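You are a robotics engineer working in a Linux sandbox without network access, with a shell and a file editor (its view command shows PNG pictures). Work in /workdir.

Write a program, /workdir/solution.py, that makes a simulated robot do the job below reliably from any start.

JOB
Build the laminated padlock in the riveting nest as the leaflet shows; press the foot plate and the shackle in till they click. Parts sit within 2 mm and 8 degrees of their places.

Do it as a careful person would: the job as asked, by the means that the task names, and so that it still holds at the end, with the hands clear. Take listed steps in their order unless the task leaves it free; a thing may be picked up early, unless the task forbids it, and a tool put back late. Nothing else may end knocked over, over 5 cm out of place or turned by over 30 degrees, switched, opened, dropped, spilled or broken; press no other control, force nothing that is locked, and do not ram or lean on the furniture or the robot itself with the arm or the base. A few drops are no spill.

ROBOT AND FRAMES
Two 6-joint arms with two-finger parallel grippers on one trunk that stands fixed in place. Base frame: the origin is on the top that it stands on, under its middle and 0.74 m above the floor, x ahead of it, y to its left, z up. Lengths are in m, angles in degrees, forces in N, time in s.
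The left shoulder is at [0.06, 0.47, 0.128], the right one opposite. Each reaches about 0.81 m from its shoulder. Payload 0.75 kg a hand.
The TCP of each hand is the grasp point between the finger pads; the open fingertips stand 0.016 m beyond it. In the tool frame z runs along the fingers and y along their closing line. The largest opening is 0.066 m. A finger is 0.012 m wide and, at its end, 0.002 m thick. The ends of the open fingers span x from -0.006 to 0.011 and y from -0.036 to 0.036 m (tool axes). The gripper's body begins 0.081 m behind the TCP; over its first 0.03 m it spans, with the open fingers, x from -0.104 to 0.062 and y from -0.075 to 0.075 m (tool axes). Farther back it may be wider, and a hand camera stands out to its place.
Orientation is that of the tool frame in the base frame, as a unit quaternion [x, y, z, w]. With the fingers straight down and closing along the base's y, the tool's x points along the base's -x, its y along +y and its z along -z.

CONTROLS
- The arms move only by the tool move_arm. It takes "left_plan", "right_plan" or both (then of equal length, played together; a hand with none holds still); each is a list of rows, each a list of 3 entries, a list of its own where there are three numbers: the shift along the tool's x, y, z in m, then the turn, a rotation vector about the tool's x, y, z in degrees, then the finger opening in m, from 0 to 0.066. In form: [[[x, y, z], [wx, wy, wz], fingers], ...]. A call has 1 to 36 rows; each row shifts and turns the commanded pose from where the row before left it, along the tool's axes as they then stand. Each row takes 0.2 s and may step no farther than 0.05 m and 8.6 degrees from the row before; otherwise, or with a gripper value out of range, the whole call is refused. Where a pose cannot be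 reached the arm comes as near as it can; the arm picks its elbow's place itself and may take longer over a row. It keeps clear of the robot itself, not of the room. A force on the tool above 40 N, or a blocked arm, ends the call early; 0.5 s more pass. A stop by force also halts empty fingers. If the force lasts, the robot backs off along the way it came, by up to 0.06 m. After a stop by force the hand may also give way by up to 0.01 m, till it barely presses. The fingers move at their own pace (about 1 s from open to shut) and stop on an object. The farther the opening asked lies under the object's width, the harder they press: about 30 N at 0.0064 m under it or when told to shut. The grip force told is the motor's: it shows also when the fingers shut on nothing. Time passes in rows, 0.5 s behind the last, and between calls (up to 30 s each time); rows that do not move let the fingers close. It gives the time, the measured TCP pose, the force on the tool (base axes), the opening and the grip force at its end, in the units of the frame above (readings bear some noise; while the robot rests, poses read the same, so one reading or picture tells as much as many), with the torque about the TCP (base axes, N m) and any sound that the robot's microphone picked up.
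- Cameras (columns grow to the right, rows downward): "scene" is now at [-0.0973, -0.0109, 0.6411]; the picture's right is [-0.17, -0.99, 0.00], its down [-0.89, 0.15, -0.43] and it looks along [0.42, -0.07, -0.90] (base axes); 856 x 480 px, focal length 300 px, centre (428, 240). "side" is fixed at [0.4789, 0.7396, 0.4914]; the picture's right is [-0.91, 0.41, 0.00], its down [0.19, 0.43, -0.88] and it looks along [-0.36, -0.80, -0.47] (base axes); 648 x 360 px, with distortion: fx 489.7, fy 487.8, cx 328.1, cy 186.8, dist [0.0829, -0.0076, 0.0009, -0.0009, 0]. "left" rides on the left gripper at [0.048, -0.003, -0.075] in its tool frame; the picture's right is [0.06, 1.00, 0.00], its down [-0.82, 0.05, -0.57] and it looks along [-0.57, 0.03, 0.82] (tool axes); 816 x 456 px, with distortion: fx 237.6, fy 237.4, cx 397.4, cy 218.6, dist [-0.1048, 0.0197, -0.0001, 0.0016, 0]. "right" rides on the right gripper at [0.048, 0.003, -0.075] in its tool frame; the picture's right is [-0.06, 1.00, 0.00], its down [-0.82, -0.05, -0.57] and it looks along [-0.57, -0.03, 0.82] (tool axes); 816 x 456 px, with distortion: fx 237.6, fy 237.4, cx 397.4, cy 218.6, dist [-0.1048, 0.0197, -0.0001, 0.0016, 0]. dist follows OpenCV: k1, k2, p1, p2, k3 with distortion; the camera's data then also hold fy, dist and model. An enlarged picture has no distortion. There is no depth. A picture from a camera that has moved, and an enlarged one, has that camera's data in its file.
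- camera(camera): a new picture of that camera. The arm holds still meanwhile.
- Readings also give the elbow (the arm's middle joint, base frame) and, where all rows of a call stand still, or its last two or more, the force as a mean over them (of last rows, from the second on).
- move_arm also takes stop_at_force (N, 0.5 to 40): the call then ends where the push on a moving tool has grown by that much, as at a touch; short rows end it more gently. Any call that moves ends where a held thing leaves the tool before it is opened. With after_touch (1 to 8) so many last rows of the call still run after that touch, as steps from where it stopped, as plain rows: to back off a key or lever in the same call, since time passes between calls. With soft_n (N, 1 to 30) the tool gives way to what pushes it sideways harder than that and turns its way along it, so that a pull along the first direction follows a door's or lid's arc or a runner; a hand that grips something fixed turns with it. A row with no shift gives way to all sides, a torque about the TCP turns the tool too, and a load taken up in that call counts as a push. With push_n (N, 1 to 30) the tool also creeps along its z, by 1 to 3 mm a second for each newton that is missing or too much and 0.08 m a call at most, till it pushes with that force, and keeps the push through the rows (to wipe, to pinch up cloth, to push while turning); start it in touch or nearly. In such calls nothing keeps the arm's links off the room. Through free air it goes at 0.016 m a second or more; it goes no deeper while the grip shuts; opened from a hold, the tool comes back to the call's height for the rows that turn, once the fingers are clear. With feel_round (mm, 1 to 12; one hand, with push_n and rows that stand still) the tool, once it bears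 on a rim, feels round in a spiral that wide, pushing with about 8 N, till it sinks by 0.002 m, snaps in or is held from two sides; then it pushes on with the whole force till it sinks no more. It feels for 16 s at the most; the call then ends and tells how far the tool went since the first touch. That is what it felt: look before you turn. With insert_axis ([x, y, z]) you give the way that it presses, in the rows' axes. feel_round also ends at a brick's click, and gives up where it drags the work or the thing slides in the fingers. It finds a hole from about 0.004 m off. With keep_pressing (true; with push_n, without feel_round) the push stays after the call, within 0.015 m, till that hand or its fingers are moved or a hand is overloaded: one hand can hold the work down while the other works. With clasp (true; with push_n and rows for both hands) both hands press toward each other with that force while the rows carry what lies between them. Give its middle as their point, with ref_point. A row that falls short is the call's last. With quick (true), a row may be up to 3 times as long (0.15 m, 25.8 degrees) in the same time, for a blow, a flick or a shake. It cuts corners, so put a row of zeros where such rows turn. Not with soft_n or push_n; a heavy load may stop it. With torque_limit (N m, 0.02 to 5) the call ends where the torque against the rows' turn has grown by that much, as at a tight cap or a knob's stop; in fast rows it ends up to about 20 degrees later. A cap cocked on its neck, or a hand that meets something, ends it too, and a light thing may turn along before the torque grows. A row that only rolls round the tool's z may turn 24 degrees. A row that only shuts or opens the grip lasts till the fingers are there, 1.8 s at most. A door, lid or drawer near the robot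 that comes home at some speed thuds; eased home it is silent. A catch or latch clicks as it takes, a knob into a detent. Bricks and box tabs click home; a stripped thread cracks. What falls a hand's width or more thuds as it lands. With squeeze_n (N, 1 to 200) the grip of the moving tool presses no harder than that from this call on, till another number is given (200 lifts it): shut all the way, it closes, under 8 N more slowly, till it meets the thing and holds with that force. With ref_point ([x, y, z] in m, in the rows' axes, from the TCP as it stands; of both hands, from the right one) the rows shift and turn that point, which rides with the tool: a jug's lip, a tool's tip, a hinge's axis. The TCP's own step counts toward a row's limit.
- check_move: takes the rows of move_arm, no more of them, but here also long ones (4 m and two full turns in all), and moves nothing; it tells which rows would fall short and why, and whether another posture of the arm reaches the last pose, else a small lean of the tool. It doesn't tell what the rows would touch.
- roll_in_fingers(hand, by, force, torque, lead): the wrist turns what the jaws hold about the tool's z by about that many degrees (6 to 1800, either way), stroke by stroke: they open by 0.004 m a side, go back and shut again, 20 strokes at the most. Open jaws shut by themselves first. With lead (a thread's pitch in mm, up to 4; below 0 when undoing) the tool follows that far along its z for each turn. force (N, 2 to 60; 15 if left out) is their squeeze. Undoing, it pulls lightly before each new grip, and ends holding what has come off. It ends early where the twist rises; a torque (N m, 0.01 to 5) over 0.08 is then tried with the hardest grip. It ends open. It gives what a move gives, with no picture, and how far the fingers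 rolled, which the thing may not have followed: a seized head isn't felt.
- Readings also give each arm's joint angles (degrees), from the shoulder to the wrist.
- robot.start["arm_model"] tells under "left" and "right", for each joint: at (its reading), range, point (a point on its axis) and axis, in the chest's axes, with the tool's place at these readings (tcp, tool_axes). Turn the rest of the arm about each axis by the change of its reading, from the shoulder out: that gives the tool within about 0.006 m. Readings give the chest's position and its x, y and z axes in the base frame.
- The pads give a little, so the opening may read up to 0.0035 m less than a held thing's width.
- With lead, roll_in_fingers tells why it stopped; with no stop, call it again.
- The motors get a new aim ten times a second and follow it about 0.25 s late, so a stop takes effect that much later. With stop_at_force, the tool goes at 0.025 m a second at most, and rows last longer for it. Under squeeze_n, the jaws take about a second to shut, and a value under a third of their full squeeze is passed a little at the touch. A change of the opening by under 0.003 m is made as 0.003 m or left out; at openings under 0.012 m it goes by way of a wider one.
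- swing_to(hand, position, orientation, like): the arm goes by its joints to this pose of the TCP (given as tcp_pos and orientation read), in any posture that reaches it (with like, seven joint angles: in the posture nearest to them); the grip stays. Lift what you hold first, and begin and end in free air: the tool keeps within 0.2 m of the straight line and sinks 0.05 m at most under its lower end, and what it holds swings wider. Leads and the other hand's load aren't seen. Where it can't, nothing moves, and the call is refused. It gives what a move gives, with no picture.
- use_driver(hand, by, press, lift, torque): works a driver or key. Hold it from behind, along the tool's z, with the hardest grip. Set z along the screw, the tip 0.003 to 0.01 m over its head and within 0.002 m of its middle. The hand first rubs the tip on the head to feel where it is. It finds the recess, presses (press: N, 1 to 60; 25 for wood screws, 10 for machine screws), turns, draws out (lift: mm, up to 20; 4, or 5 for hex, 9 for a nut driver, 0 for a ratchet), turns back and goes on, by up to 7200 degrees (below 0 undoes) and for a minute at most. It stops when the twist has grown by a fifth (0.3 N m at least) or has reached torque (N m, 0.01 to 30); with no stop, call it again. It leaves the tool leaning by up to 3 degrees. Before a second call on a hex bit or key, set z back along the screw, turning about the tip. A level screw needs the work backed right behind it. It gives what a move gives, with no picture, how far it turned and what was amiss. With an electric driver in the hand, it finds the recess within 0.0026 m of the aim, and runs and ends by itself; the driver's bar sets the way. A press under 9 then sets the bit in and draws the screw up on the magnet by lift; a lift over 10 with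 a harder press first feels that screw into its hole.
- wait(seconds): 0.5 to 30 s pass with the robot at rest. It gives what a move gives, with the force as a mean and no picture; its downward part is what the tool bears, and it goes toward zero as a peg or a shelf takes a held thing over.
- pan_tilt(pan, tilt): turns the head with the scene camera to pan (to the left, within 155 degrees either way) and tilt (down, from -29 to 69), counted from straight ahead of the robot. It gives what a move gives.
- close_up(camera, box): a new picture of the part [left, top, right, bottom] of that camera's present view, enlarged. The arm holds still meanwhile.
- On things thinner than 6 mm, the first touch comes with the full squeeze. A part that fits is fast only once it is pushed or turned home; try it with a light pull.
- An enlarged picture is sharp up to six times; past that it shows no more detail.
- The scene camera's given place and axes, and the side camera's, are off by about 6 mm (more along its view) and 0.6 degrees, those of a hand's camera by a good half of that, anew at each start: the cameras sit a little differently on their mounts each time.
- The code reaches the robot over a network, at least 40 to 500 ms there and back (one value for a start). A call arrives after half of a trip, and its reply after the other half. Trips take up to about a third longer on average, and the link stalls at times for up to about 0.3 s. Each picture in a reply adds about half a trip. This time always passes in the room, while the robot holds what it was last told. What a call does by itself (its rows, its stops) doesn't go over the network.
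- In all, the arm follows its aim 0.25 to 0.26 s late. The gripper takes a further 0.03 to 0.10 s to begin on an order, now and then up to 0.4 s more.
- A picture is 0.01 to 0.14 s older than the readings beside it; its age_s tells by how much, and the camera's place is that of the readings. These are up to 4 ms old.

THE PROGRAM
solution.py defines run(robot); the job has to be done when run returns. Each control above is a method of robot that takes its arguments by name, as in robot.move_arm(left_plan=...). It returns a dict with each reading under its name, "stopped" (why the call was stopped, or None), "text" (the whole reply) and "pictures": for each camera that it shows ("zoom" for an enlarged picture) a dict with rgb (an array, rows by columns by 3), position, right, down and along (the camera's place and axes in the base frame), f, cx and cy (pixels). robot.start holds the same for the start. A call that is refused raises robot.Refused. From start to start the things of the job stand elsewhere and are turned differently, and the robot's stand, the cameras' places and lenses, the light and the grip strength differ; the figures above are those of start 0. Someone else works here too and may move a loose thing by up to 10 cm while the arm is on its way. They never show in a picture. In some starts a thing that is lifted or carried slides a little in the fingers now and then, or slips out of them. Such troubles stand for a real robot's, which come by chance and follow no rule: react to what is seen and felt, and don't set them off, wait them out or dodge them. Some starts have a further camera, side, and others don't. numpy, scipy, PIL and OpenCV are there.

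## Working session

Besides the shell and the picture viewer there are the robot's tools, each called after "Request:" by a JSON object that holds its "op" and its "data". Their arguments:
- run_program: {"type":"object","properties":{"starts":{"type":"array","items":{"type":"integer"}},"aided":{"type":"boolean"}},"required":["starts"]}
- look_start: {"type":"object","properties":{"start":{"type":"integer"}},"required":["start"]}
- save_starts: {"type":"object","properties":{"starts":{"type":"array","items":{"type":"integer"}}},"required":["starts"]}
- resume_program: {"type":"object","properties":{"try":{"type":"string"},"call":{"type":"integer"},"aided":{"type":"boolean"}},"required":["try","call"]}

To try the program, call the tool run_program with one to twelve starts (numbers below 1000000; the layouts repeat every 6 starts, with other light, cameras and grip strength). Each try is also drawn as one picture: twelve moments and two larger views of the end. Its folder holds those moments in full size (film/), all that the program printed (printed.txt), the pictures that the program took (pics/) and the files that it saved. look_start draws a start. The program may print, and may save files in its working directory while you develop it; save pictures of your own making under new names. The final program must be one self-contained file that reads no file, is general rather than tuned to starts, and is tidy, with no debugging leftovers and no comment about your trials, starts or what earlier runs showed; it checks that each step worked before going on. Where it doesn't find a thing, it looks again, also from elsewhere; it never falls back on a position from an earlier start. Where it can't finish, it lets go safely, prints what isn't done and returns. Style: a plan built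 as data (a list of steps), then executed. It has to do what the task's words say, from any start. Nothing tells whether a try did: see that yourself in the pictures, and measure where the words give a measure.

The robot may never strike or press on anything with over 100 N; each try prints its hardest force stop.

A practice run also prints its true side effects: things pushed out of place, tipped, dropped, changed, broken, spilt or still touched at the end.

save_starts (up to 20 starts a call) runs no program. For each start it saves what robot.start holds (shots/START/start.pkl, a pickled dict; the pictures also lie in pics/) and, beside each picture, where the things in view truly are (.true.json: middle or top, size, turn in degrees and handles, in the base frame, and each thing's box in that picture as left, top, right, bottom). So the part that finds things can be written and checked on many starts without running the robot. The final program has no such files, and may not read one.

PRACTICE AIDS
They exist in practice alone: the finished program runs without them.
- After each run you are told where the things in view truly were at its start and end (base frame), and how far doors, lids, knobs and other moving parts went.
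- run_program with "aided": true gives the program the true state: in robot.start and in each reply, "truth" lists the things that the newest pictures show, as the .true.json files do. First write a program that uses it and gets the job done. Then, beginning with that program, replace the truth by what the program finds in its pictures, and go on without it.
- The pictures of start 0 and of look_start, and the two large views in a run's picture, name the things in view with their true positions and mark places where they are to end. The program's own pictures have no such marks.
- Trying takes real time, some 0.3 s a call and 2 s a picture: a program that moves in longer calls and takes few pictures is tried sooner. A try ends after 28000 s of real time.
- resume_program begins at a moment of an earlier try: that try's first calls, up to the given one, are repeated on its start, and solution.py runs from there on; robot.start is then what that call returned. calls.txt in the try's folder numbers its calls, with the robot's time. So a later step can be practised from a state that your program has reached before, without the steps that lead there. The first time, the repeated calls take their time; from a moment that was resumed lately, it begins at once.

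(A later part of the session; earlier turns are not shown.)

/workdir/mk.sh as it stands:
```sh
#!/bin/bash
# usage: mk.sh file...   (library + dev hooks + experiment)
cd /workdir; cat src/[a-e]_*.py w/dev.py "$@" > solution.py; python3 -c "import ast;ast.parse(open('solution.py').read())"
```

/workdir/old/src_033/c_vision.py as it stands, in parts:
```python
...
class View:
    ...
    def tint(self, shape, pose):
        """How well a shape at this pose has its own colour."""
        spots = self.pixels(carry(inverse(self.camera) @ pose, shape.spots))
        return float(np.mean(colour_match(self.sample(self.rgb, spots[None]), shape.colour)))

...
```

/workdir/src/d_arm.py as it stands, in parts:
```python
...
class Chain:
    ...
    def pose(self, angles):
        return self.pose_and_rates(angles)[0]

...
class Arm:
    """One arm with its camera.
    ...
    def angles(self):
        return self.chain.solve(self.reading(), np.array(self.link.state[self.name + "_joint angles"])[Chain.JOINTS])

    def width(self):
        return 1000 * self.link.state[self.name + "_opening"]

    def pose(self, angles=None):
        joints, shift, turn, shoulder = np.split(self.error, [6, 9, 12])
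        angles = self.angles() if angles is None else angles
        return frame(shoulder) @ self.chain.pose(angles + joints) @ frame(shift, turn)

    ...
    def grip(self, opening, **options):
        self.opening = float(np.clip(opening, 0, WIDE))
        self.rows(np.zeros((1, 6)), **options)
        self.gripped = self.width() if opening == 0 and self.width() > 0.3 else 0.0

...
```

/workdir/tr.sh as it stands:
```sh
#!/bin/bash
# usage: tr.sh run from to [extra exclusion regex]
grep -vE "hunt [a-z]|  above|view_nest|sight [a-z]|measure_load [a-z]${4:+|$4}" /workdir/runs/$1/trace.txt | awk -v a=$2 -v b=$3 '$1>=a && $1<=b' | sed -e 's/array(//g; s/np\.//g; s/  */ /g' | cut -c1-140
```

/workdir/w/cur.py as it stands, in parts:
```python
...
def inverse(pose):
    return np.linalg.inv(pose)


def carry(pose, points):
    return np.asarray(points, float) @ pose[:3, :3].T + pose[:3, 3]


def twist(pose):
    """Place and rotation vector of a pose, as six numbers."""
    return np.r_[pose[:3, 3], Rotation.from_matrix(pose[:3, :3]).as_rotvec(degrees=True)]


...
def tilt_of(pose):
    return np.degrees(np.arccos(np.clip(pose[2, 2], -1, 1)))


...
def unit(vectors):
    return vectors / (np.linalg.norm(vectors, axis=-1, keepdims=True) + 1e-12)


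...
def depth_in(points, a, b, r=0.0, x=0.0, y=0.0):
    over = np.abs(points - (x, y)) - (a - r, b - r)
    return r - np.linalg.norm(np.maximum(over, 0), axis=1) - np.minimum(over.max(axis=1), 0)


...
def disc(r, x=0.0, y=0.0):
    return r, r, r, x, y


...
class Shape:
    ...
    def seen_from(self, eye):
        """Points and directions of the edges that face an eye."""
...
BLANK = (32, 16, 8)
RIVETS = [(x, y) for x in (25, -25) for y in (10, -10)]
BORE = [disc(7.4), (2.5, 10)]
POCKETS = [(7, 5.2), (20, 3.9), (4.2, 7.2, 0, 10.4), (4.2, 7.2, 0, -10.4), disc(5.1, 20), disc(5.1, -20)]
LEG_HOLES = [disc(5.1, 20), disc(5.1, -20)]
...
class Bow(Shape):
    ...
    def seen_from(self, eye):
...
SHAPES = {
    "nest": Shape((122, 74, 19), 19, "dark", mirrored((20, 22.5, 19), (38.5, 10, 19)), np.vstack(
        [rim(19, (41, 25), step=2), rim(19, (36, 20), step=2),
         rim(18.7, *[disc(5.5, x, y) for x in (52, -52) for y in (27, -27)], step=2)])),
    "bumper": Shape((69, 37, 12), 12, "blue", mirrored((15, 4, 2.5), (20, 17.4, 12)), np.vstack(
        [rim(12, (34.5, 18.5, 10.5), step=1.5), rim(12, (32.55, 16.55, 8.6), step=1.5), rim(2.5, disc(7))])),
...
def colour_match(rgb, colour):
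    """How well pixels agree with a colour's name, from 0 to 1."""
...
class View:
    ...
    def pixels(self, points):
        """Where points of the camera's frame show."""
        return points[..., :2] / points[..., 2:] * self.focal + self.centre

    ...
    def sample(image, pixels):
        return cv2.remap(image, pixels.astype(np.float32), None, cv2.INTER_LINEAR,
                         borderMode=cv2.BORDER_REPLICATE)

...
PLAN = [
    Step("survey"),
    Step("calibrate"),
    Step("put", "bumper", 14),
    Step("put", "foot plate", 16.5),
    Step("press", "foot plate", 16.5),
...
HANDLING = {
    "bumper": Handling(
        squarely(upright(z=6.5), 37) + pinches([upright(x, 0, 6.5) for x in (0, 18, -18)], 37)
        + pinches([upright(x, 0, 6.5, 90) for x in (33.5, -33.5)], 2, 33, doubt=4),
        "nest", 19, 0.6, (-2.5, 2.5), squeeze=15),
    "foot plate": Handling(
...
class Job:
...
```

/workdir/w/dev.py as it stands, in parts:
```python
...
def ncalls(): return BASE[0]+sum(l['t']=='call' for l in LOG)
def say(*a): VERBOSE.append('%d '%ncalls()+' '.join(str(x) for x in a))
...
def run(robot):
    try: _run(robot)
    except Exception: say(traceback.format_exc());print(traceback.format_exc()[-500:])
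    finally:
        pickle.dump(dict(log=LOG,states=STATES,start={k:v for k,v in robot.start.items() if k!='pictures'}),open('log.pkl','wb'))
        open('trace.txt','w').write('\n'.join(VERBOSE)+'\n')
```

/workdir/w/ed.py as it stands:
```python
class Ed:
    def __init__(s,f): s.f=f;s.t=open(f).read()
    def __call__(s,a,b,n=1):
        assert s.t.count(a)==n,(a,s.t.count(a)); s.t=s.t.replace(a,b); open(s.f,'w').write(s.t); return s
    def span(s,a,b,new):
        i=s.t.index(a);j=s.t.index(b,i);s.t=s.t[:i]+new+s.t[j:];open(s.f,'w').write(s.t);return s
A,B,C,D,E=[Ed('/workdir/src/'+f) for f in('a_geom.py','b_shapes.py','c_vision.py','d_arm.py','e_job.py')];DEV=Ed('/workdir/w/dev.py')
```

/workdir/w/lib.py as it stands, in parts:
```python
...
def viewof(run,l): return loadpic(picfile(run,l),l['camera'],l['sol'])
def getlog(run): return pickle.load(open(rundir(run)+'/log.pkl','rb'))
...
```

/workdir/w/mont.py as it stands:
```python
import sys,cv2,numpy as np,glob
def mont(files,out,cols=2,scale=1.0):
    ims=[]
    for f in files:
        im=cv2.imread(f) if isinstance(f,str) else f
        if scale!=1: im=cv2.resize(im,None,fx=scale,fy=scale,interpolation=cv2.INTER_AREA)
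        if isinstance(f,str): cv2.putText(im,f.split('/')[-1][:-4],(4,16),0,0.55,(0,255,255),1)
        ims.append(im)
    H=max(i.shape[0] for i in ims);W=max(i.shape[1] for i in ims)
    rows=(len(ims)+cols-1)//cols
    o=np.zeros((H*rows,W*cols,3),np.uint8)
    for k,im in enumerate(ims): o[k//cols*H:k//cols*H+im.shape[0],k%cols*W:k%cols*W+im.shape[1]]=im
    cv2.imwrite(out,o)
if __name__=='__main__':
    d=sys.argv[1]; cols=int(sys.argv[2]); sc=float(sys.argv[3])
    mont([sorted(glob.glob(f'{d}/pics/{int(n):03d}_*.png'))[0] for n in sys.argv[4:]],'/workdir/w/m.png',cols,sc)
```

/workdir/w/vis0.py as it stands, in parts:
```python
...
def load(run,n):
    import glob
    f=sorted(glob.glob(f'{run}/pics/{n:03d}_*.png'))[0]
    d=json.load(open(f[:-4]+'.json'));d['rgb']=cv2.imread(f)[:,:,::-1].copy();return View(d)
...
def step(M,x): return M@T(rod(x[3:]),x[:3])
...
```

```bash
cd /workdir && cat > w/x45.py <<'EOF'

# injected drops over the nest
DROPS=[];NOW=[None];HUNTS=[0]
_enter=Job.enter
def enter(self,step):
    i=[k for k,s in enumerate(PLAN) if s is step][0]
    if i in DROPS: DROPS.remove(i);NOW[0]=(self,RNG.uniform(3,45)+HANDLING[step.kind].mouth);HUNTS[0]=0
    return _enter(self,step)
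Job.enter=enter
_swing=Arm.swing
def swing(self,aim):
    if NOW[0] is not None:
        job,z=NOW[0];z0,z1=[(self.pose(a)@job.load.held)[2,3] for a in (self.angles(),aim-self.aim+self.angles())]
        if z1<z<z0 or z1<z0<z:
            NOW[0]=None;f=np.clip((z-z0)/(z1-z0),0,1);o=self.angles();g=self.gripped
            off=RNG.normal(size=6)*(0.7,0,0,0,1.5,4)*RNG.choice([0.3,1,1.6])
            _swing(self,self.aim+f*(aim-self.aim)+off);say('DROP',twist(inverse(job.nest)@self.pose()@job.load.held));print('DROP',ncalls())
            self.grip(self.width()+8);self.grip(0);self.gripped=g
            try: return _swing(self,self.aim)
            finally: self.origin=o
    return _swing(self,aim)
Arm.swing=swing
_hunt=Job.hunt
def hunt(self,*a):
    HUNTS[0]+=1
    if HUNTS[0]>5: raise RuntimeError('too many hunts')
    return _hunt(self,*a)
Job.hunt=hunt
_put=Job.put
def put(self,*a):
    _put(self,*a);HUNTS[0]=0
Job.put=put
_run2=_run
def _run(robot):
    global RNG
    RNG=np.random.default_rng(SEED+int(robot.start['pictures']['left']['rgb'].sum()%100000))
    DROPS.extend(PICK());print('drops',DROPS);LAST[0]=max(DROPS)
    _run2(robot)
SEED=0
def PICK(): return sorted(int(i) for i in RNG.choice([5,6,8,8,9,10,14,15,16],4,replace=False))
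EOF
./mk.sh w/x45.py
```

```text
(no output)
```

Request:
{"op": "run_program", "data": {"starts": [48,49,50,51,53,55,57,59], "aided": true}}

```text
start 48: the program ran to its end; ended at 1336 s after 820 calls; force stops 0; side effects: none; picture: runs/042_start48/film.png
truly, at the start (base frame, m): padlock bumper middle [0.198, 0.227, 0.006], turned 78.0 degrees; bore plate middle [0.025, -0.305, 0.02], turned 175.0 degrees; bore plate middle [0.034, -0.244, 0.02], turned 170.0 degrees; bore plate middle [0.043, -0.182, 0.02], turned 173.0 degrees; bore plate middle [0.052, -0.121, 0.02], turned 169.0 degrees; latch plate middle [0.26, -0.254, 0.02], turned -167.0 degrees; latch plate middle [0.25, -0.193, 0.02], turned -172.0 degrees; latch plate middle [0.24, -0.132, 0.02], turned -169.0 degrees; shackle plate middle [0.229, -0.071, 0.02], turned -173.0 degrees; shackle plate middle [0.219, -0.01, 0.02], turned -167.0 degrees; padlock core middle [0.198, 0.064, 0.011], turned 108.0 degrees; padlock cam middle [0.106, 0.221, 0.006], turned 103.0 degrees; locking dog middle [0.159, 0.305, 0.006], turned 73.0 degrees; locking dog middle [0.028, 0.297, 0.006], turned 61.0 degrees; riveted foot plate middle [0.304, 0.237, 0.022], turned 111.0 degrees; padlock shackle middle [0.025, 0.144, 0.043], turned 77.0 degrees
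truly, at the end (base frame, m): padlock bumper middle [0.105, 0.005, 0.02], turned 90.0 degrees; bore plate middle [0.105, 0.005, 0.034], turned -90.0 degrees; bore plate middle [0.105, 0.005, 0.022], turned 90.0 degrees; bore plate middle [0.105, 0.005, 0.026], turned -90.0 degrees; bore plate middle [0.105, 0.005, 0.03], turned 90.0 degrees; latch plate middle [0.105, 0.005, 0.038], turned -90.0 degrees; latch plate middle [0.105, 0.005, 0.042], turned -90.0 degrees; latch plate middle [0.105, 0.005, 0.046], turned -90.0 degrees; shackle plate middle [0.105, 0.005, 0.05], turned -90.0 degrees; shackle plate middle [0.22, -0.01, 0.02], turned -166.0 degrees; padlock core middle [0.105, 0.006, 0.031], turned 90.0 degrees; padlock cam middle [0.105, 0.006, 0.042], turned 90.0 degrees; locking dog middle [0.105, -0.005, 0.042], turned 90.0 degrees; locking dog middle [0.105, 0.016, 0.042], turned 90.0 degrees; riveted foot plate middle [0.105, 0.005, 0.038], turned 90.0 degrees; padlock shackle middle [0.025, 0.144, 0.043], turned 77.0 degrees
drops [6, 9, 15, 16]
DROP 156
put bore plate: it slipped out of the fingers
DROP 344
put bore plate: it slipped out of the fingers
put dog: it can't be made out from close by
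DROP 667
put latch plate: it slipped out of the fingers
DROP 735
put shackle plate: it slipped out of the fingers
The padlock is built.

start 49: the program ran to its end; ended at 1055 s after 807 calls; force stops 0; side effects: none; picture: runs/042_start49/film.png
truly, at the start (base frame, m): padlock bumper middle [0.308, 0.133, 0.006], turned 97.0 degrees; bore plate middle [0.099, -0.313, 0.02], turned -151.0 degrees; bore plate middle [0.072, -0.258, 0.02], turned -156.0 degrees; bore plate middle [0.045, -0.202, 0.02], turned -153.0 degrees; bore plate middle [0.018, -0.146, 0.02], turned -157.0 degrees; latch plate middle [0.214, -0.29, 0.02], turned -172.0 degrees; latch plate middle [0.209, -0.228, 0.02], turned -177.0 degrees; latch plate middle [0.203, -0.167, 0.02], turned -174.0 degrees; shackle plate middle [0.198, -0.105, 0.02], turned -178.0 degrees; shackle plate middle [0.193, -0.043, 0.02], turned -172.0 degrees; padlock core middle [0.09, 0.154, 0.011], turned 92.0 degrees; padlock cam middle [0.212, 0.156, 0.006], turned 120.0 degrees; locking dog middle [0.078, 0.263, 0.006], turned 59.0 degrees; locking dog middle [0.193, 0.227, 0.006], turned 75.0 degrees; riveted foot plate middle [0.15, 0.253, 0.022], turned 87.0 degrees; padlock shackle middle [-0.002, 0.246, 0.043], turned 111.0 degrees
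truly, at the end (base frame, m): padlock bumper middle [0.105, 0.005, 0.02], turned 90.0 degrees; bore plate middle [0.105, 0.005, 0.034], turned -90.0 degrees; bore plate middle [0.105, 0.005, 0.022], turned -90.0 degrees; bore plate middle [0.105, 0.005, 0.026], turned -90.0 degrees; bore plate middle [0.105, 0.005, 0.03], turned -90.0 degrees; latch plate middle [0.105, 0.005, 0.038], turned -90.0 degrees; latch plate middle [0.105, 0.005, 0.042], turned -90.0 degrees; latch plate middle [0.105, 0.005, 0.046], turned -90.0 degrees; shackle plate middle [0.105, 0.005, 0.05], turned -90.0 degrees; shackle plate middle [0.193, -0.043, 0.02], turned -172.0 degrees; padlock core middle [0.105, 0.005, 0.031], turned 90.0 degrees; padlock cam middle [0.105, 0.005, 0.042], turned 90.0 degrees; locking dog middle [0.105, 0.016, 0.042], turned 90.0 degrees; locking dog middle [0.105, -0.005, 0.042], turned 90.0 degrees; riveted foot plate middle [0.105, 0.005, 0.038], turned 90.0 degrees; padlock shackle middle [-0.002, 0.246, 0.043], turned 111.0 degrees
drops [5, 8, 9, 16]
DROP 129
put bore plate: it slipped out of the fingers
DROP 296
put bore plate: it slipped out of the fingers
DROP 421
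put bore plate: it slipped out of the fingers
DROP 735
put shackle plate: it slipped out of the fingers
The padlock is built.

start 50: the program ran to its end; ended at 1027 s after 679 calls; force stops 0; side effects: none; picture: runs/042_start50/film.png
truly, at the start (base frame, m): padlock bumper middle [0.133, 0.219, 0.006], turned 98.0 degrees; bore plate middle [0.064, -0.29, 0.02], turned -175.0 degrees; bore plate middle [0.062, -0.228, 0.02], turned 180.0 degrees; bore plate middle [0.06, -0.166, 0.02], turned -177.0 degrees; bore plate middle [0.058, -0.104, 0.02], turned 179.0 degrees; latch plate middle [0.297, -0.214, 0.02], turned -168.0 degrees; latch plate middle [0.287, -0.152, 0.02], turned -173.0 degrees; latch plate middle [0.277, -0.091, 0.02], turned -170.0 degrees; shackle plate middle [0.267, -0.03, 0.02], turned -174.0 degrees; shackle plate middle [0.257, 0.031, 0.02], turned -168.0 degrees; padlock core middle [0.26, 0.101, 0.011], turned 120.0 degrees; padlock cam middle [0.259, 0.23, 0.006], turned 105.0 degrees; locking dog middle [0.178, 0.323, 0.006], turned 46.0 degrees; locking dog middle [0.258, 0.306, 0.006], turned 121.0 degrees; riveted foot plate middle [0.345, 0.295, 0.022], turned 101.0 degrees; padlock shackle middle [0.003, 0.201, 0.043], turned 74.0 degrees
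truly, at the end (base frame, m): padlock bumper middle [0.155, 0.055, 0.02], turned 90.0 degrees; bore plate middle [0.155, 0.055, 0.022], turned -90.0 degrees; bore plate middle [0.155, 0.055, 0.026], turned -90.0 degrees; bore plate middle [0.155, 0.055, 0.03], turned -90.0 degrees; bore plate middle [0.155, 0.054, 0.034], turned 90.0 degrees; latch plate middle [0.155, 0.054, 0.038], turned -90.0 degrees; latch plate middle [0.155, 0.054, 0.042], turned -90.0 degrees; latch plate middle [0.155, 0.055, 0.046], turned -90.0 degrees; shackle plate middle [0.267, -0.03, 0.02], turned -174.0 degrees; shackle plate middle [0.257, 0.031, 0.02], turned -168.0 degrees; padlock core middle [0.155, 0.055, 0.031], turned 90.0 degrees; padlock cam middle [0.155, 0.054, 0.042], turned 90.0 degrees; locking dog middle [0.155, 0.044, 0.042], turned 90.0 degrees; locking dog middle [0.155, 0.065, 0.042], turned 90.0 degrees; riveted foot plate middle [0.155, 0.055, 0.038], turned 90.0 degrees; padlock shackle middle [0.003, 0.201, 0.043], turned 74.0 degrees
drops [6, 9, 14, 15]
DROP 157
put bore plate: it slipped out of the fingers
DROP 330
put bore plate: it slipped out of the fingers
DROP 589
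put latch plate: it slipped out of the fingers
DROP 665
put latch plate: it slipped out of the fingers
The padlock is built.

start 51: the program ran to its end; ended at 1519 s after 823 calls; force stops 0; side effects: none; picture: runs/042_start51/film.png
truly, at the start (base frame, m): padlock bumper middle [0.082, -0.101, 0.006], turned -102.0 degrees; bore plate middle [0.325, 0.225, 0.02], turned -2.0 degrees; bore plate middle [0.32, 0.164, 0.02], turned -7.0 degrees; bore plate middle [0.315, 0.102, 0.02], turned -4.0 degrees; bore plate middle [0.31, 0.04, 0.02], turned -8.0 degrees; latch plate middle [0.072, 0.332, 0.02], turned 0.0 degrees; latch plate middle [0.069, 0.27, 0.02], turned -5.0 degrees; latch plate middle [0.066, 0.208, 0.02], turned -2.0 degrees; shackle plate middle [0.063, 0.146, 0.02], turned -6.0 degrees; shackle plate middle [0.06, 0.084, 0.02], turned 0.0 degrees; padlock core middle [0.234, -0.131, 0.011], turned -106.0 degrees; padlock cam middle [0.272, -0.147, 0.006], turned -55.0 degrees; locking dog middle [0.114, -0.248, 0.006], turned -97.0 degrees; locking dog middle [0.155, -0.39, 0.006], turned -50.0 degrees; riveted foot plate middle [0.097, -0.315, 0.022], turned -62.0 degrees; padlock shackle middle [0.265, -0.286, 0.043], turned -112.0 degrees
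truly, at the end (base frame, m): padlock bumper middle [0.195, -0.005, 0.02], turned -90.0 degrees; bore plate middle [0.194, -0.005, 0.022], turned -90.0 degrees; bore plate middle [0.195, -0.005, 0.026], turned -90.0 degrees; bore plate middle [0.195, -0.005, 0.034], turned 90.0 degrees; bore plate middle [0.195, -0.005, 0.03], turned 90.0 degrees; latch plate middle [0.195, -0.005, 0.046], turned -90.0 degrees; latch plate middle [0.195, -0.005, 0.038], turned -90.0 degrees; latch plate middle [0.195, -0.005, 0.042], turned -90.0 degrees; shackle plate middle [0.063, 0.146, 0.02], turned -6.0 degrees; shackle plate middle [0.06, 0.084, 0.02], turned 0.0 degrees; padlock core middle [0.194, -0.005, 0.031], turned -90.0 degrees; padlock cam middle [0.195, -0.005, 0.042], turned -90.0 degrees; locking dog middle [0.195, 0.006, 0.042], turned -90.0 degrees; locking dog middle [0.195, -0.015, 0.042], turned -90.0 degrees; riveted foot plate middle [0.195, -0.005, 0.038], turned -90.0 degrees; padlock shackle middle [0.265, -0.286, 0.043], turned -112.0 degrees
drops [5, 6, 8, 15]
DROP 130
put bore plate: it slipped out of the fingers
DROP 162
put bore plate: it slipped out of the fingers
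DROP 299
put bore plate: it slipped out of the fingers
put bore plate: the fingers don't get down beside it
put bore plate: it isn't where it was
DROP 772
put latch plate: it slipped out of the fingers
The padlock is built.

start 53: the program ran to its end; ended at 1203 s after 832 calls; force stops 0; side effects: none; picture: runs/042_start53/film.png
truly, at the start (base frame, m): padlock bumper middle [0.299, 0.078, 0.006], turned 116.0 degrees; bore plate middle [0.014, -0.298, 0.02], turned 176.0 degrees; bore plate middle [0.021, -0.237, 0.02], turned 171.0 degrees; bore plate middle [0.028, -0.175, 0.02], turned 174.0 degrees; bore plate middle [0.036, -0.114, 0.02], turned 170.0 degrees; latch plate middle [0.29, -0.409, 0.02], turned -162.0 degrees; latch plate middle [0.274, -0.349, 0.02], turned -167.0 degrees; latch plate middle [0.258, -0.289, 0.02], turned -164.0 degrees; shackle plate middle [0.242, -0.229, 0.02], turned -168.0 degrees; shackle plate middle [0.227, -0.169, 0.02], turned -162.0 degrees; padlock core middle [-0.008, 0.168, 0.011], turned 61.0 degrees; padlock cam middle [0.21, 0.226, 0.006], turned 115.0 degrees; locking dog middle [0.151, 0.258, 0.006], turned 72.0 degrees; locking dog middle [-0.024, 0.249, 0.006], turned 114.0 degrees; riveted foot plate middle [0.278, 0.182, 0.022], turned 70.0 degrees; padlock shackle middle [0.047, 0.278, 0.043], turned 96.0 degrees
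truly, at the end (base frame, m): padlock bumper middle [0.105, 0.005, 0.02], turned 90.0 degrees; bore plate middle [0.105, 0.005, 0.023], turned 90.0 degrees; bore plate middle [0.105, 0.005, 0.027], turned 90.0 degrees; bore plate middle [0.105, 0.005, 0.031], turned 90.0 degrees; bore plate middle [0.105, 0.005, 0.035], turned 90.0 degrees; latch plate middle [0.105, 0.005, 0.039], turned -90.0 degrees; latch plate middle [0.106, 0.006, 0.043], turned -90.0 degrees; latch plate middle [0.106, 0.005, 0.047], turned -90.0 degrees; shackle plate middle [0.105, 0.005, 0.051], turned -90.0 degrees; shackle plate middle [0.227, -0.169, 0.02], turned -162.0 degrees; padlock core middle [0.105, 0.005, 0.031], turned 90.0 degrees; padlock cam middle [0.105, 0.006, 0.042], turned 90.0 degrees; locking dog middle [0.105, 0.016, 0.042], turned 90.0 degrees; locking dog middle [0.105, -0.005, 0.042], turned 90.0 degrees; riveted foot plate middle [0.105, 0.005, 0.038], turned 90.0 degrees; padlock shackle middle [0.047, 0.278, 0.043], turned 96.0 degrees
drops [8, 8, 9, 16]
DROP 245
put bore plate: it slipped out of the fingers
DROP 306
put bore plate: it slipped out of the fingers
DROP 420
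put bore plate: it slipped out of the fingers
DROP 760
put shackle plate: it slipped out of the fingers
The padlock is built.

start 55: the program ran to its end; ended at 953 s after 688 calls; force stops 0; side effects: none; picture: runs/042_start55/film.png
truly, at the start (base frame, m): padlock bumper middle [0.308, 0.133, 0.006], turned 97.0 degrees; bore plate middle [0.099, -0.313, 0.02], turned -151.0 degrees; bore plate middle [0.072, -0.258, 0.02], turned -156.0 degrees; bore plate middle [0.045, -0.202, 0.02], turned -153.0 degrees; bore plate middle [0.018, -0.146, 0.02], turned -157.0 degrees; latch plate middle [0.214, -0.29, 0.02], turned -172.0 degrees; latch plate middle [0.209, -0.228, 0.02], turned -177.0 degrees; latch plate middle [0.203, -0.167, 0.02], turned -174.0 degrees; shackle plate middle [0.198, -0.105, 0.02], turned -178.0 degrees; shackle plate middle [0.193, -0.043, 0.02], turned -172.0 degrees; padlock core middle [0.09, 0.154, 0.011], turned 92.0 degrees; padlock cam middle [0.212, 0.156, 0.006], turned 120.0 degrees; locking dog middle [0.078, 0.263, 0.006], turned 59.0 degrees; locking dog middle [0.193, 0.227, 0.006], turned 75.0 degrees; riveted foot plate middle [0.15, 0.253, 0.022], turned 87.0 degrees; padlock shackle middle [-0.002, 0.246, 0.043], turned 111.0 degrees
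truly, at the end (base frame, m): padlock bumper middle [0.105, 0.005, 0.02], turned 90.0 degrees; bore plate middle [0.105, 0.006, 0.034], turned -90.0 degrees; bore plate middle [0.106, 0.005, 0.022], turned -90.0 degrees; bore plate middle [0.106, 0.005, 0.026], turned -90.0 degrees; bore plate middle [0.106, 0.005, 0.03], turned -90.0 degrees; latch plate middle [0.105, 0.005, 0.038], turned -90.0 degrees; latch plate middle [0.106, 0.005, 0.042], turned -90.0 degrees; latch plate middle [0.105, 0.005, 0.046], turned -90.0 degrees; shackle plate middle [0.105, 0.005, 0.05], turned -90.0 degrees; shackle plate middle [0.193, -0.043, 0.02], turned -172.0 degrees; padlock core middle [0.105, 0.005, 0.031], turned 90.0 degrees; padlock cam middle [0.105, 0.005, 0.042], turned 90.0 degrees; locking dog middle [0.105, 0.016, 0.042], turned 90.0 degrees; locking dog middle [0.106, -0.005, 0.042], turned 90.0 degrees; riveted foot plate middle [0.105, 0.005, 0.038], turned 90.0 degrees; padlock shackle middle [-0.002, 0.246, 0.043], turned 111.0 degrees
drops [5, 6, 15, 16]
DROP 123
put bore plate: it slipped out of the fingers
DROP 227
put bore plate: it slipped out of the fingers
DROP 642
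put latch plate: it slipped out of the fingers
DROP 674
put shackle plate: it slipped out of the fingers
The padlock is built.

start 57: the program ran to its end; ended at 762 s after 360 calls; force stops 3, the hardest at 46 N; side effects: pad bore0 is still touched; pad bore1 is still touched; picture: runs/042_start57/film.png
truly, at the start (base frame, m): padlock bumper middle [0.082, -0.101, 0.006], turned -102.0 degrees; bore plate middle [0.325, 0.225, 0.02], turned -2.0 degrees; bore plate middle [0.32, 0.164, 0.02], turned -7.0 degrees; bore plate middle [0.315, 0.102, 0.02], turned -4.0 degrees; bore plate middle [0.31, 0.04, 0.02], turned -8.0 degrees; latch plate middle [0.072, 0.332, 0.02], turned 0.0 degrees; latch plate middle [0.069, 0.27, 0.02], turned -5.0 degrees; latch plate middle [0.066, 0.208, 0.02], turned -2.0 degrees; shackle plate middle [0.063, 0.146, 0.02], turned -6.0 degrees; shackle plate middle [0.06, 0.084, 0.02], turned 0.0 degrees; padlock core middle [0.234, -0.131, 0.011], turned -106.0 degrees; padlock cam middle [0.272, -0.147, 0.006], turned -55.0 degrees; locking dog middle [0.114, -0.248, 0.006], turned -97.0 degrees; locking dog middle [0.155, -0.39, 0.006], turned -50.0 degrees; riveted foot plate middle [0.097, -0.315, 0.022], turned -62.0 degrees; padlock shackle middle [0.265, -0.286, 0.043], turned -112.0 degrees
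truly, at the end (base frame, m): padlock bumper middle [0.19, -0.206, 0.006], turned -116.0 degrees; bore plate middle [0.184, -0.222, 0.033], turned -117.0 degrees; bore plate middle [0.182, -0.206, 0.047], turned -115.0 degrees; bore plate middle [0.315, 0.102, 0.02], turned -4.0 degrees; bore plate middle [0.31, 0.04, 0.02], turned -8.0 degrees; latch plate middle [0.072, 0.332, 0.02], turned 0.0 degrees; latch plate middle [0.069, 0.27, 0.02], turned -5.0 degrees; latch plate middle [0.066, 0.208, 0.02], turned -2.0 degrees; shackle plate middle [0.063, 0.146, 0.02], turned -6.0 degrees; shackle plate middle [0.06, 0.084, 0.02], turned 0.0 degrees; padlock core middle [0.234, -0.131, 0.011], turned -106.0 degrees; padlock cam middle [0.272, -0.147, 0.006], turned -55.0 degrees; locking dog middle [0.114, -0.248, 0.006], turned -97.0 degrees; locking dog middle [0.155, -0.39, 0.006], turned -50.0 degrees; riveted foot plate middle [0.183, -0.21, 0.032], turned -114.0 degrees; padlock shackle middle [0.265, -0.286, 0.043], turned -112.0 degrees
drops [5, 6, 8, 9]
DROP 146
put bore plate: it slipped out of the fingers
put bore plate: it isn't where it was
put bore plate: it slipped out of the fingers
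put bore plate: it slipped out of the fingers
put bore plate: it slipped out of the fingers
STOPPED 352 stopped (right hand): the force on the tool passed its limit at 45 N (the readings are from after the stop); the commanded pose is now the measured one
put bore plate: the hand was stopped on its way
STOPPED 356 stopped (right hand): the force on the tool passed its limit at 46 N (the readings are from after the stop); the commanded pose is now the measured one
put bore plate: the hand was stopped on its way
STOPPED 360 stopped (right hand): the force on the tool passed its limit at 40 N (the readings are from after the stop); the commanded pose is now the measured one
put bore plate: the hand was stopped on its way
Not done: put bore plate, put bore plate, put core, put bore plate, put bore plate, put latch plate, put cam, put dog, put dog, put latch plate, put latch plate, put shackle plate, put shackle plate, put shackle, press shackle, clear

start 59: the program ran to its end; ended at 887 s after 709 calls; force stops 0; side effects: none; picture: runs/042_start59/film.png
truly, at the start (base frame, m): padlock bumper middle [0.299, 0.078, 0.006], turned 116.0 degrees; bore plate middle [0.014, -0.298, 0.02], turned 176.0 degrees; bore plate middle [0.021, -0.237, 0.02], turned 171.0 degrees; bore plate middle [0.028, -0.175, 0.02], turned 174.0 degrees; bore plate middle [0.036, -0.114, 0.02], turned 170.0 degrees; latch plate middle [0.29, -0.409, 0.02], turned -162.0 degrees; latch plate middle [0.274, -0.349, 0.02], turned -167.0 degrees; latch plate middle [0.258, -0.289, 0.02], turned -164.0 degrees; shackle plate middle [0.242, -0.229, 0.02], turned -168.0 degrees; shackle plate middle [0.227, -0.169, 0.02], turned -162.0 degrees; padlock core middle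 [-0.008, 0.168, 0.011], turned 61.0 degrees; padlock cam middle [0.209, 0.226, 0.006], turned 115.0 degrees; locking dog middle [0.151, 0.258, 0.006], turned 72.0 degrees; locking dog middle [-0.025, 0.249, 0.006], turned 114.0 degrees; riveted foot plate middle [0.278, 0.182, 0.022], turned 70.0 degrees; padlock shackle middle [0.047, 0.278, 0.043], turned 96.0 degrees
truly, at the end (base frame, m): padlock bumper middle [0.105, 0.005, 0.02], turned 90.0 degrees; bore plate middle [0.105, 0.005, 0.022], turned 90.0 degrees; bore plate middle [0.105, 0.005, 0.026], turned 90.0 degrees; bore plate middle [0.105, 0.005, 0.03], turned 90.0 degrees; bore plate middle [0.105, 0.005, 0.034], turned 90.0 degrees; latch plate middle [0.105, 0.005, 0.038], turned -90.0 degrees; latch plate middle [0.106, 0.005, 0.042], turned -90.0 degrees; latch plate middle [0.106, 0.005, 0.046], turned -90.0 degrees; shackle plate middle [0.242, -0.229, 0.02], turned -168.0 degrees; shackle plate middle [0.227, -0.169, 0.02], turned -162.0 degrees; padlock core middle [0.105, 0.005, 0.031], turned 90.0 degrees; padlock cam middle [0.105, 0.005, 0.042], turned 90.0 degrees; locking dog middle [0.105, 0.015, 0.042], turned 90.0 degrees; locking dog middle [0.105, -0.005, 0.042], turned 90.0 degrees; riveted foot plate middle [0.105, 0.005, 0.038], turned 90.0 degrees; padlock shackle middle [0.047, 0.278, 0.043], turned 96.0 degrees
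drops [8, 9, 10, 15]
DROP 260
put bore plate: it slipped out of the fingers
DROP 360
put bore plate: it slipped out of the fingers
DROP 392
put latch plate: it slipped out of the fingers
DROP 635
put latch plate: it slipped out of the fingers
The padlock is built.
```

```bash
cd /workdir; ./tr.sh 042_start57 140 262 "survey|find_seat|shake" | awk '!/confirm/ || $3+0>0.66' | head -60; python3 - <<'EOF'
import pickle,glob
import numpy as np
for f in sorted(glob.glob('/workdir/runs/042_*/log.pkl')):
    C=[l for l in pickle.load(open(f,'rb'))['log'] if l['t']=='call']
    T=open(f[:-7]+'trace.txt').read().split('\n')
    D=[int(t.split()[0]) for t in T if ' DROP ' in t];S=[int(t.split()[0]) for t in T if ' STEP ' in t]+[len(C)]
    for d in D:
        e=min(s for s in S if s>d);H=[t.split("'")[-2]+t[t.index('['):t.index(']')+1].replace(' ','') for t in T if '  hunt (' in t and d<int(t.split()[0])<=e]
        print(f.split('/')[-2],d,'calls',e-d,H)
print([l for l in C if 'truth' in l['r']][-1]['r']['truth'][:1])
EOF
```

```text
140 land [-0.2 0.1 0.3]
146 DROP [ -4.2 7.8 72.9 0.7 0.1 175.9]
150 SETBACK it slipped out of the fingers
150 holding NO 0.0
160 inspect bore plate 0.52 [ 0. 0.4 1.7 -0.1 -0.7 -0.1]
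173 confirm 0.71+0.50 [181.4 -16.4 29.6] tilt 46
173 confirm 0.71+0.42 [186.2 -9.6 25.1] tilt 45
176 confirm 0.71+0.47 [182.4 -17.2 34.1] tilt 41
179 confirm 0.74+0.50 [181.4 -16.5 29.4] tilt 46
179 confirm 0.74+0.43 [181.6 -19.7 33.4] tilt 44
179 confirm 0.70+0.37 [196. -24. 50.7] tilt 87
179 confirm 0.71+0.76 [178.5 -16.9 29.4] tilt 45
179 confirm 0.77+0.36 [182.9 -28.3 74.5] tilt 89
179 confirm 0.74+0.77 [177.7 -13.3 33.3] tilt 45
179 confirm 0.73+0.78 [182.6 -22.3 76.2] tilt 90
179 hunt ('bore plate', [178.6, -22.2, 76.2]), 'tilt 89')
179 TAKE right bore plate [178.6 -22.2 76.2] r463 roll-77 lean-45 side0 rel44 w 64 False doubt 12 body 35 room 11
183 sight ('bore plate', '0.26', [178.6, -22.2, 76.2]), True)
183 SETBACK it isn't where it was
202 sight ('bore plate', '0.94', [321. , 154.9, 18.1]), False_)
202 TAKE left bore plate [321. 154.9 18.1] r409 roll43 lean0 side0 rel0 w 32 True doubt 0 body 94 room 7
206 sight ('bore plate', '0.96', [321.8, 154.6, 18.1]), False_)
209 land [-0.2 -0.2 -0.3]
216 measure_load ([ 0.8, 0. , 0.5, 0.1, -0.2, 0.2]), 30.9)
219 land [ 0.4 0. -0.2]
223 holding NO 27.8
223 SETBACK it slipped out of the fingers
223 holding NO 27.8
233 inspect bore plate 0.20 [-0.3 0.2 -2.1 -0.1 -0.1 -0.1]
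240 confirm 0.79+0.83 [193.3 -13.2 52.8] tilt 8
240 confirm 0.80+0.85 [192.8 -12.4 53.5] tilt 8
240 confirm 0.75+0.86 [193. -13.1 55. ] tilt 8
240 hunt ('bore plate', [192.8, -12.4, 53.5]), 'tilt 8')
240 TAKE right bore plate [192.8 -12.4 53.5] r476 roll15 lean-6 side5 rel0 w 32 True doubt 0 body 87 room 15
244 sight ('bore plate', '0.81', [193.6, -13.8, 53.7]), True)
253 land [0.3 0.2 0.2]
260 measure_load ([ 0.2, 0.1, 0.3, 0. , 0.1, -0.3]), 30.9)
042_start48 156 calls 50 ['tilt 17[153.2,-15.9,8.8]']
042_start48 344 calls 50 ['tilt 0[99.7,7.1,60.9]']
042_start48 667 calls 50 ['tilt 0[103.8,6.7,60.2]']
042_start48 735 calls 83 ['tilt 17[97.2,23.9,57.8]']
042_start49 129 calls 53 ['tilt 5[199.8,17.6,4.3]']
042_start49 296 calls 77 ['tilt 0[115.2,7.9,59.8]']
042_start49 421 calls 80 ['tilt 31[106.3,9.9,48.5]']
042_start49 735 calls 72 ['tilt 15[110.9,-12.6,58.3]']
042_start50 157 calls 49 ['tilt 0[156.4,54.5,59.6]']
042_start50 330 calls 82 ['tilt 60[159.6,49.5,50.1]', 'tilt 0[159.2,241.3,-0.9]']
042_start50 589 calls 52 ['tilt 0[159.3,53.6,60.5]']
042_start50 665 calls 14 []
042_start51 130 calls 14 []
042_start51 162 calls 73 ['tilt 26[153.4,-39.7,8.3]']
042_start51 299 calls 108 ['tilt 0[264.5,9.3,-0.2]', 'tilt 30[301.5,43.8,16.6]']
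042_start51 772 calls 49 ['tilt 18[196.3,-29.3,57.6]']
042_start53 245 calls 133 ['tilt 0[108.9,3.4,61.1]', 'tilt 0[110.7,0.2,60.6]']
042_start53 306 calls 72 ['tilt 0[110.7,0.2,60.6]']
042_start53 420 calls 48 ['tilt 0[113.6,9.7,60.6]']
042_start53 760 calls 72 ['tilt 0[110.5,10.9,58.9]']
042_start55 123 calls 81 ['tilt 41[109.,14.9,41.1]']
042_start55 227 calls 74 ['tilt 38[108.6,5.,44.8]']
042_start55 642 calls 14 []
042_start55 674 calls 14 []
042_start57 146 calls 214 ['tilt 89[178.6,-22.2,76.2]', 'tilt 8[192.8,-12.4,53.5]', 'tilt 6[192.2,-11.5,56.2]', 'tilt 6[192.4,-12.7,56.7]']
042_start59 260 calls 54 ['tilt 0[110.9,-8.1,60.]']
042_start59 360 calls 14 []
042_start59 392 calls 52 ['tilt 0[107.6,2.2,60.2]']
042_start59 635 calls 74 ['tilt 0[104.6,1.6,60.7]']
[{'name': 'padlock bumper', 'centre': [0.105, 0.005, 0.02], 'size': [0.069, 0.037, 0.012], 'yaw': 90.0, 'tilt': 0, 'foot_top_z': [0.014, 0.026]}]
```

```bash
cd /workdir/w && cat > e3.py <<'EOF'
from ed import *
B('''        sight = unit(eye - points)
        across''','''        sight = (eye - points) / np.linalg.norm(eye)
        across''')
EOF
python3 e3.py; cat > t52.py <<'EOF'
from lib import *
from multiprocessing import Pool
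CUT={'bore plate':BORE,'latch plate':POCKETS,'shackle plate':LEG_HOLES}
def face(kind,m=1.7):
    P=np.array([(x,y) for x in np.arange(-31,32,1.) for y in np.arange(-15,16,1.)])
    ok=(depth_in(P,*BLANK)>m)&np.all([depth_in(P,*b)<-m for b in CUT[kind]+[disc(2.57,*a) for a in RIVETS]],axis=0)
    return np.c_[P[ok],4+0*P[ok,0]]
F={k:face(k) for k in CUT}
def one(run):
    L=getlog(run)['log'];C=[l for l in L if l['t']=='call'];out=[];V={}
    for l in L:
        if l['t']!='sight' or l['kind'] not in CUT or l['tag'] not in('sweep','confirm','grounded','inspect','sight') or l['score']<.5: continue
        if l['n'] not in V:
            v=V[l['n']]=viewof(run,l);v.g=np.sqrt((np.gradient(v.tone,axis=0)**2+np.gradient(v.tone,axis=1)**2).sum(2))
        v=V[l['n']];S=SHAPES[l['kind']];c=carry(l['pose'],(0,0,2));pose=inverse(v.camera)@l['pose']
        if not len(S.seen_from(inverse(pose)[:3,3])[0]): continue
        T=[t for t in C[l['n']-1]['r']['truth'] if t['name'].endswith('plate')];t_=min(tilt_of(l['pose']),180-tilt_of(l['pose']))
        e=min(max(np.linalg.norm(1000*np.array(t['centre'])-c)/ (20 if 'start51' in run or 'start57' in run else 13),abs(min(t['tilt'],180-t['tilt'])-t_)/6) for t in T) if T else 9
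        px_=v.pixels(carry(pose,F[l['kind']]))[None];g=v.sample(v.g,px_)[0];tint=colour_match(v.sample(v.rgb,px_),S.colour)[0]
        out.append((run[-2:],l['n'],l['tag'],l['score'],e,(g<.12).mean(),(g<.2).mean(),tint.mean(),(tint*(g<.2)).mean()))
    return out
if __name__=='__main__':
    R=sum(Pool(2).map(one,sorted(glob.glob('/workdir/runs/042_*'))),[])
    for tags in (('sweep','confirm','grounded'),('inspect',),('sight',)):
        A=np.array([r[3:] for r in R if r[2] in tags])
        for name,sel in (('true>.75',(A[:,1]<1)&(A[:,0]>.75)),('near<.7',(A[:,1]<1)&(A[:,0]<.7)),('false',A[:,1]>1.5),('false>.62',(A[:,1]>1.5)&(A[:,0]>.62))):
            if sel.any(): print(tags[0],name,sel.sum(),*[np.percentile(A[sel,i],[2,50,90,100]) for i in (0,2,3,4,5)])
EOF
python3 t52.py
```

```text
sweep true>.75 238 [0.75 0.83 0.9  0.96] [0.59 0.98 1.   1.  ] [0.77 1.   1.   1.  ] [0.92 1.   1.   1.  ] [0.77 1.   1.   1.  ]
sweep near<.7 378 [0.5  0.6  0.68 0.7 ] [0.16 0.73 0.95 1.  ] [0.27 0.81 0.99 1.  ] [0.82 0.96 1.   1.  ] [0.27 0.8  0.97 1.  ]
sweep false 410 [0.5  0.54 0.61 0.77] [0.15 0.56 0.95 1.  ] [0.26 0.73 0.97 1.  ] [0.65 0.97 1.   1.  ] [0.26 0.72 0.94 1.  ]
sweep false>.62 35 [0.62 0.65 0.68 0.77] [0.31 0.87 0.98 1.  ] [0.41 0.92 0.99 1.  ] [0.57 1.   1.   1.  ] [0.41 0.91 0.99 1.  ]
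inspect true>.75 55 [0.76 0.83 0.88 0.9 ] [0.37 0.53 0.69 0.92] [0.61 0.75 0.85 0.96] [0.78 1.   1.   1.  ] [0.53 0.75 0.84 0.93]
inspect near<.7 6 [0.51 0.54 0.59 0.6 ] [0.36 0.47 0.6  0.67] [0.55 0.65 0.75 0.76] [0.66 0.94 0.99 1.  ] [0.54 0.58 0.68 0.76]
inspect false 1 [0.57 0.57 0.57 0.57] [0.45 0.45 0.45 0.45] [0.71 0.71 0.71 0.71] [1. 1. 1. 1.] [0.71 0.71 0.71 0.71]
sight true>.75 185 [0.78 0.88 0.95 0.98] [0.64 0.98 1.   1.  ] [0.93 1.   1.   1.  ] [0.81 1.   1.   1.  ] [0.8 1.  1.  1. ]
sight near<.7 74 [0.61 0.66 0.7  0.7 ] [0.59 0.82 0.86 0.91] [0.83 0.86 0.89 0.92] [0.73 0.87 0.96 1.  ] [0.68 0.81 0.85 0.89]
sight false 4 [0.66 0.79 0.89 0.89] [0.82 0.91 1.   1.  ] [0.85 0.94 1.   1.  ] [0.88 0.93 0.99 0.99] [0.8  0.9  0.99 0.99]
sight false>.62 4 [0.66 0.79 0.89 0.89] [0.82 0.91 1.   1.  ] [0.85 0.94 1.   1.  ] [0.88 0.93 0.99 0.99] [0.8  0.9  0.99 0.99]
```

```bash
cd /workdir && ./tr.sh 042_start51 299 365 "survey|find_seat|shake" | awk '!/confirm/ || $3+0>0.66' | head -30; ./tr.sh 042_start48 455 560 "survey|find_seat|shake" | awk '!/confirm/ || $3+0>0.8' | head -40; python3 - <<'EOF'
import pickle,numpy as np
np.set_printoptions(precision=1,suppress=True)
L=pickle.load(open('/workdir/runs/042_start51/log.pkl','rb'))['log'];n=0
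for l in L:
    if l['t']=='call':
        n+=1
        if 305<n<360 and 'truth' in l['r']: print(n,[(t['centre'],t['yaw'],t['tilt']) for t in l['r']['truth'] if t['name']=='bore plate' and t['centre'][0]>.21 and t['centre'][1]<.06])
    if l['t']=='move' and 322<n<338: print(n,l['miss'])
EOF
```

```text
299 DROP [ 13.1 -10. 95.1 1. -2.9 -1. ]
303 SETBACK it slipped out of the fingers
303 holding NO 0.0
313 inspect bore plate 0.77 [ 0.6 0.1 -3.2 -0.2 0.5 -0. ]
320 confirm 0.86+0.87 [264.5 9.3 -0.2] tilt 0
320 confirm 0.75+0.81 [263.1 8.5 3.5] tilt 3
320 confirm 0.87+0.86 [263.8 10.3 0.2] tilt 0
320 hunt ('bore plate', [264.5, 9.3, -0.2]), 'tilt 0')
320 TAKE right bore plate [264.5 9.3 -0.2] r521 roll116 lean-10 side0 rel10 w 64 False doubt 12 body 21 room 5
324 sight ('bore plate', '0.91', [265.6, 6.2, 0.7]), True)
333 land [2.1 2.7 8.3]
333 SETBACK the fingers don't get down beside it
344 confirm 0.82+0.81 [301.5 43.8 16.6] tilt 30
344 confirm 0.75+0.81 [261.4 7.4 0.2] tilt 0
344 confirm 0.73+0.58 [300.8 41.8 11.8] tilt 26
344 confirm 0.69+0.79 [262. 8.8 2.6] tilt 2
344 confirm 0.67+0.78 [261.1 7. -0.5] tilt 2
344 confirm 0.67+0.50 [300. 40.8 11.5] tilt 27
344 confirm 0.81+0.75 [260.6 7.8 0.1] tilt 1
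344 confirm 0.69+0.73 [260.1 8.1 1.6] tilt 3
344 hunt ('bore plate', [301.5, 43.8, 16.6]), 'tilt 30')
344 TAKE left bore plate [301.5 43.8 16.6] r492 roll70 lean-4 side9 rel32 w 32 False doubt 4 body 73 room 6
348 sight ('bore plate', '0.94', [300.6, 43.3, 15.9]), True)
351 land [-0.4 -0.6 -0.3]
360 land [-0. 0.1 0. ]
364 put_aside ([180. , 220. , 3.8]), 'tilt 0')
458 measure_load ([-1.5, 0.1, -0.5, -0.8, -1.9, 0.3]), 8.8)
461 land [ 0.3 -0.3 -0.5]
471 inspect cam 0.80 [ 0.8 -0.4 0.8 0.7 1.5 -0.1]
471 STEP 12 put dog 36.5 t=707 cpu=240
476 sight ('dog', '0.82', [ 25.7, 295.1, -0. ]), False_)
476 TAKE left dog [ 25.7 295.1 -0. ] r177 roll-18 lean0 side0 rel0 w 14 True doubt 0 body 42 room 42
480 sight ('dog', '0.76', [ 26.1, 295.8, -0. ]), False_)
485 land [ 0.2 -0. 0.1]
493 measure_load ([-1.3, -0. , 0.1, 0.1, -0.5, 0.3]), 13.0)
496 land [ 0.2 -0.2 -0.3]
506 inspect dog 0.71 [ 0.8 -0.2 2.1 0.3 1.3 0.2]
506 STEP 13 put dog 36.5 t=752 cpu=246
510 sight ('dog', '0.81', [156.4, 303.5, -0.4]), False_)
510 TAKE left dog [156.4 303.5 -0.4] r191 roll-48 lean0 side0 rel0 w 14 True doubt 0 body 79 room 79
514 sight ('dog', '0.10', [156.4, 303.5, -0.4]), False_)
514 SETBACK it can't be made out from close by
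532 sight ('dog', '0.60', [ 77.7, 338.9, -0.2]), False_)
538 confirm 0.81+0.87 [ 77. 338.9 -0.1] tilt 2
538 confirm 0.87+0.81 [ 78. 339. -1.3] tilt 4
538 confirm 0.87+0.85 [ 78.2 339.3 -1.6] tilt 2
538 confirm 0.81+0.81 [ 79.5 340.1 -8.1] tilt 12
538 hunt ('dog', [ 78.2, 339.3, -1.6]), 'tilt 2')
538 TAKE left dog [ 78.2 339.3 -1.6] r131 roll-23 lean-9 side2 rel10 w 14 False doubt 0 body 51 room 51
542 sight ('dog', '0.87', [ 78.5, 338.9, -0.8]), True_)
544 SETBACK it found no way there; nothing moved
544 REFUSED swing_to it found no way there; nothing moved
551 confirm 0.89+0.78 [ 78. 339.2 -1.3] tilt 4
551 confirm 0.87+0.82 [ 78.1 339.5 -1.5] tilt 2
551 hunt ('dog', [ 78.1, 339.5, -1.5]), 'tilt 2')
551 TAKE left dog [ 78.1 339.5 -1.5] r131 roll-23 lean-20 side1 rel21 w 14 False doubt 0 body 27 room 27
555 sight ('dog', '0.93', [ 77.7, 339. , -0.8]), True_)
558 land [ 0.6 0.4 -0.1]
313 [([0.258, 0.015, 0.002], -86.0, 180), ([0.311, 0.04, 0.02], -7.0, 0)]
317 [([0.258, 0.015, 0.002], -86.0, 180), ([0.311, 0.04, 0.02], -7.0, 0)]
320 [([0.258, 0.015, 0.002], -86.0, 180), ([0.311, 0.04, 0.02], -7.0, 0)]
323 [ 0.5 -0.5  0.8 -0.2  0.1  0.2]
324 [([0.258, 0.015, 0.002], -86.0, 180), ([0.311, 0.04, 0.02], -7.0, 0)]
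326 [ 0.6  0.5  0.3  0.2 -0.1 -0.4]
327 [-2.9  2.3  4.7  0.2 -0.3  0.4]
328 [-0.2  0.4 -1.   0.1 -0.1 -0.1]
329 [-1.4  7.   8.8  1.6 -0.1  0.2]
330 [-0.1  0.3 -0.2  0.1  0.3 -0.1]
331 [ 0.5  3.4  7.9  0.6 -0.3 -0.1]
332 [ 0.8 -0.2 -1.2 -0.1  0.2 -0. ]
333 [ 2.1  2.7  8.3  0.8 -0.6 -0.1]
334 [ 0.3 -0.3  1.7  0.1  0.2 -0.3]
335 [ 2.4  0.6 -1.5 -0.4 -0.2 -0.3]
337 [-0.  -0.4  0.8 -0.1  0.2 -0.3]
341 [([0.254, 0.013, 0.002], -80.0, 180), ([0.293, 0.05, 0.018], 18.0, 29)]
344 [([0.254, 0.013, 0.002], -80.0, 180), ([0.293, 0.05, 0.018], 18.0, 29)]
348 [([0.254, 0.013, 0.002], -80.0, 180), ([0.293, 0.05, 0.018], 18.0, 29)]
```

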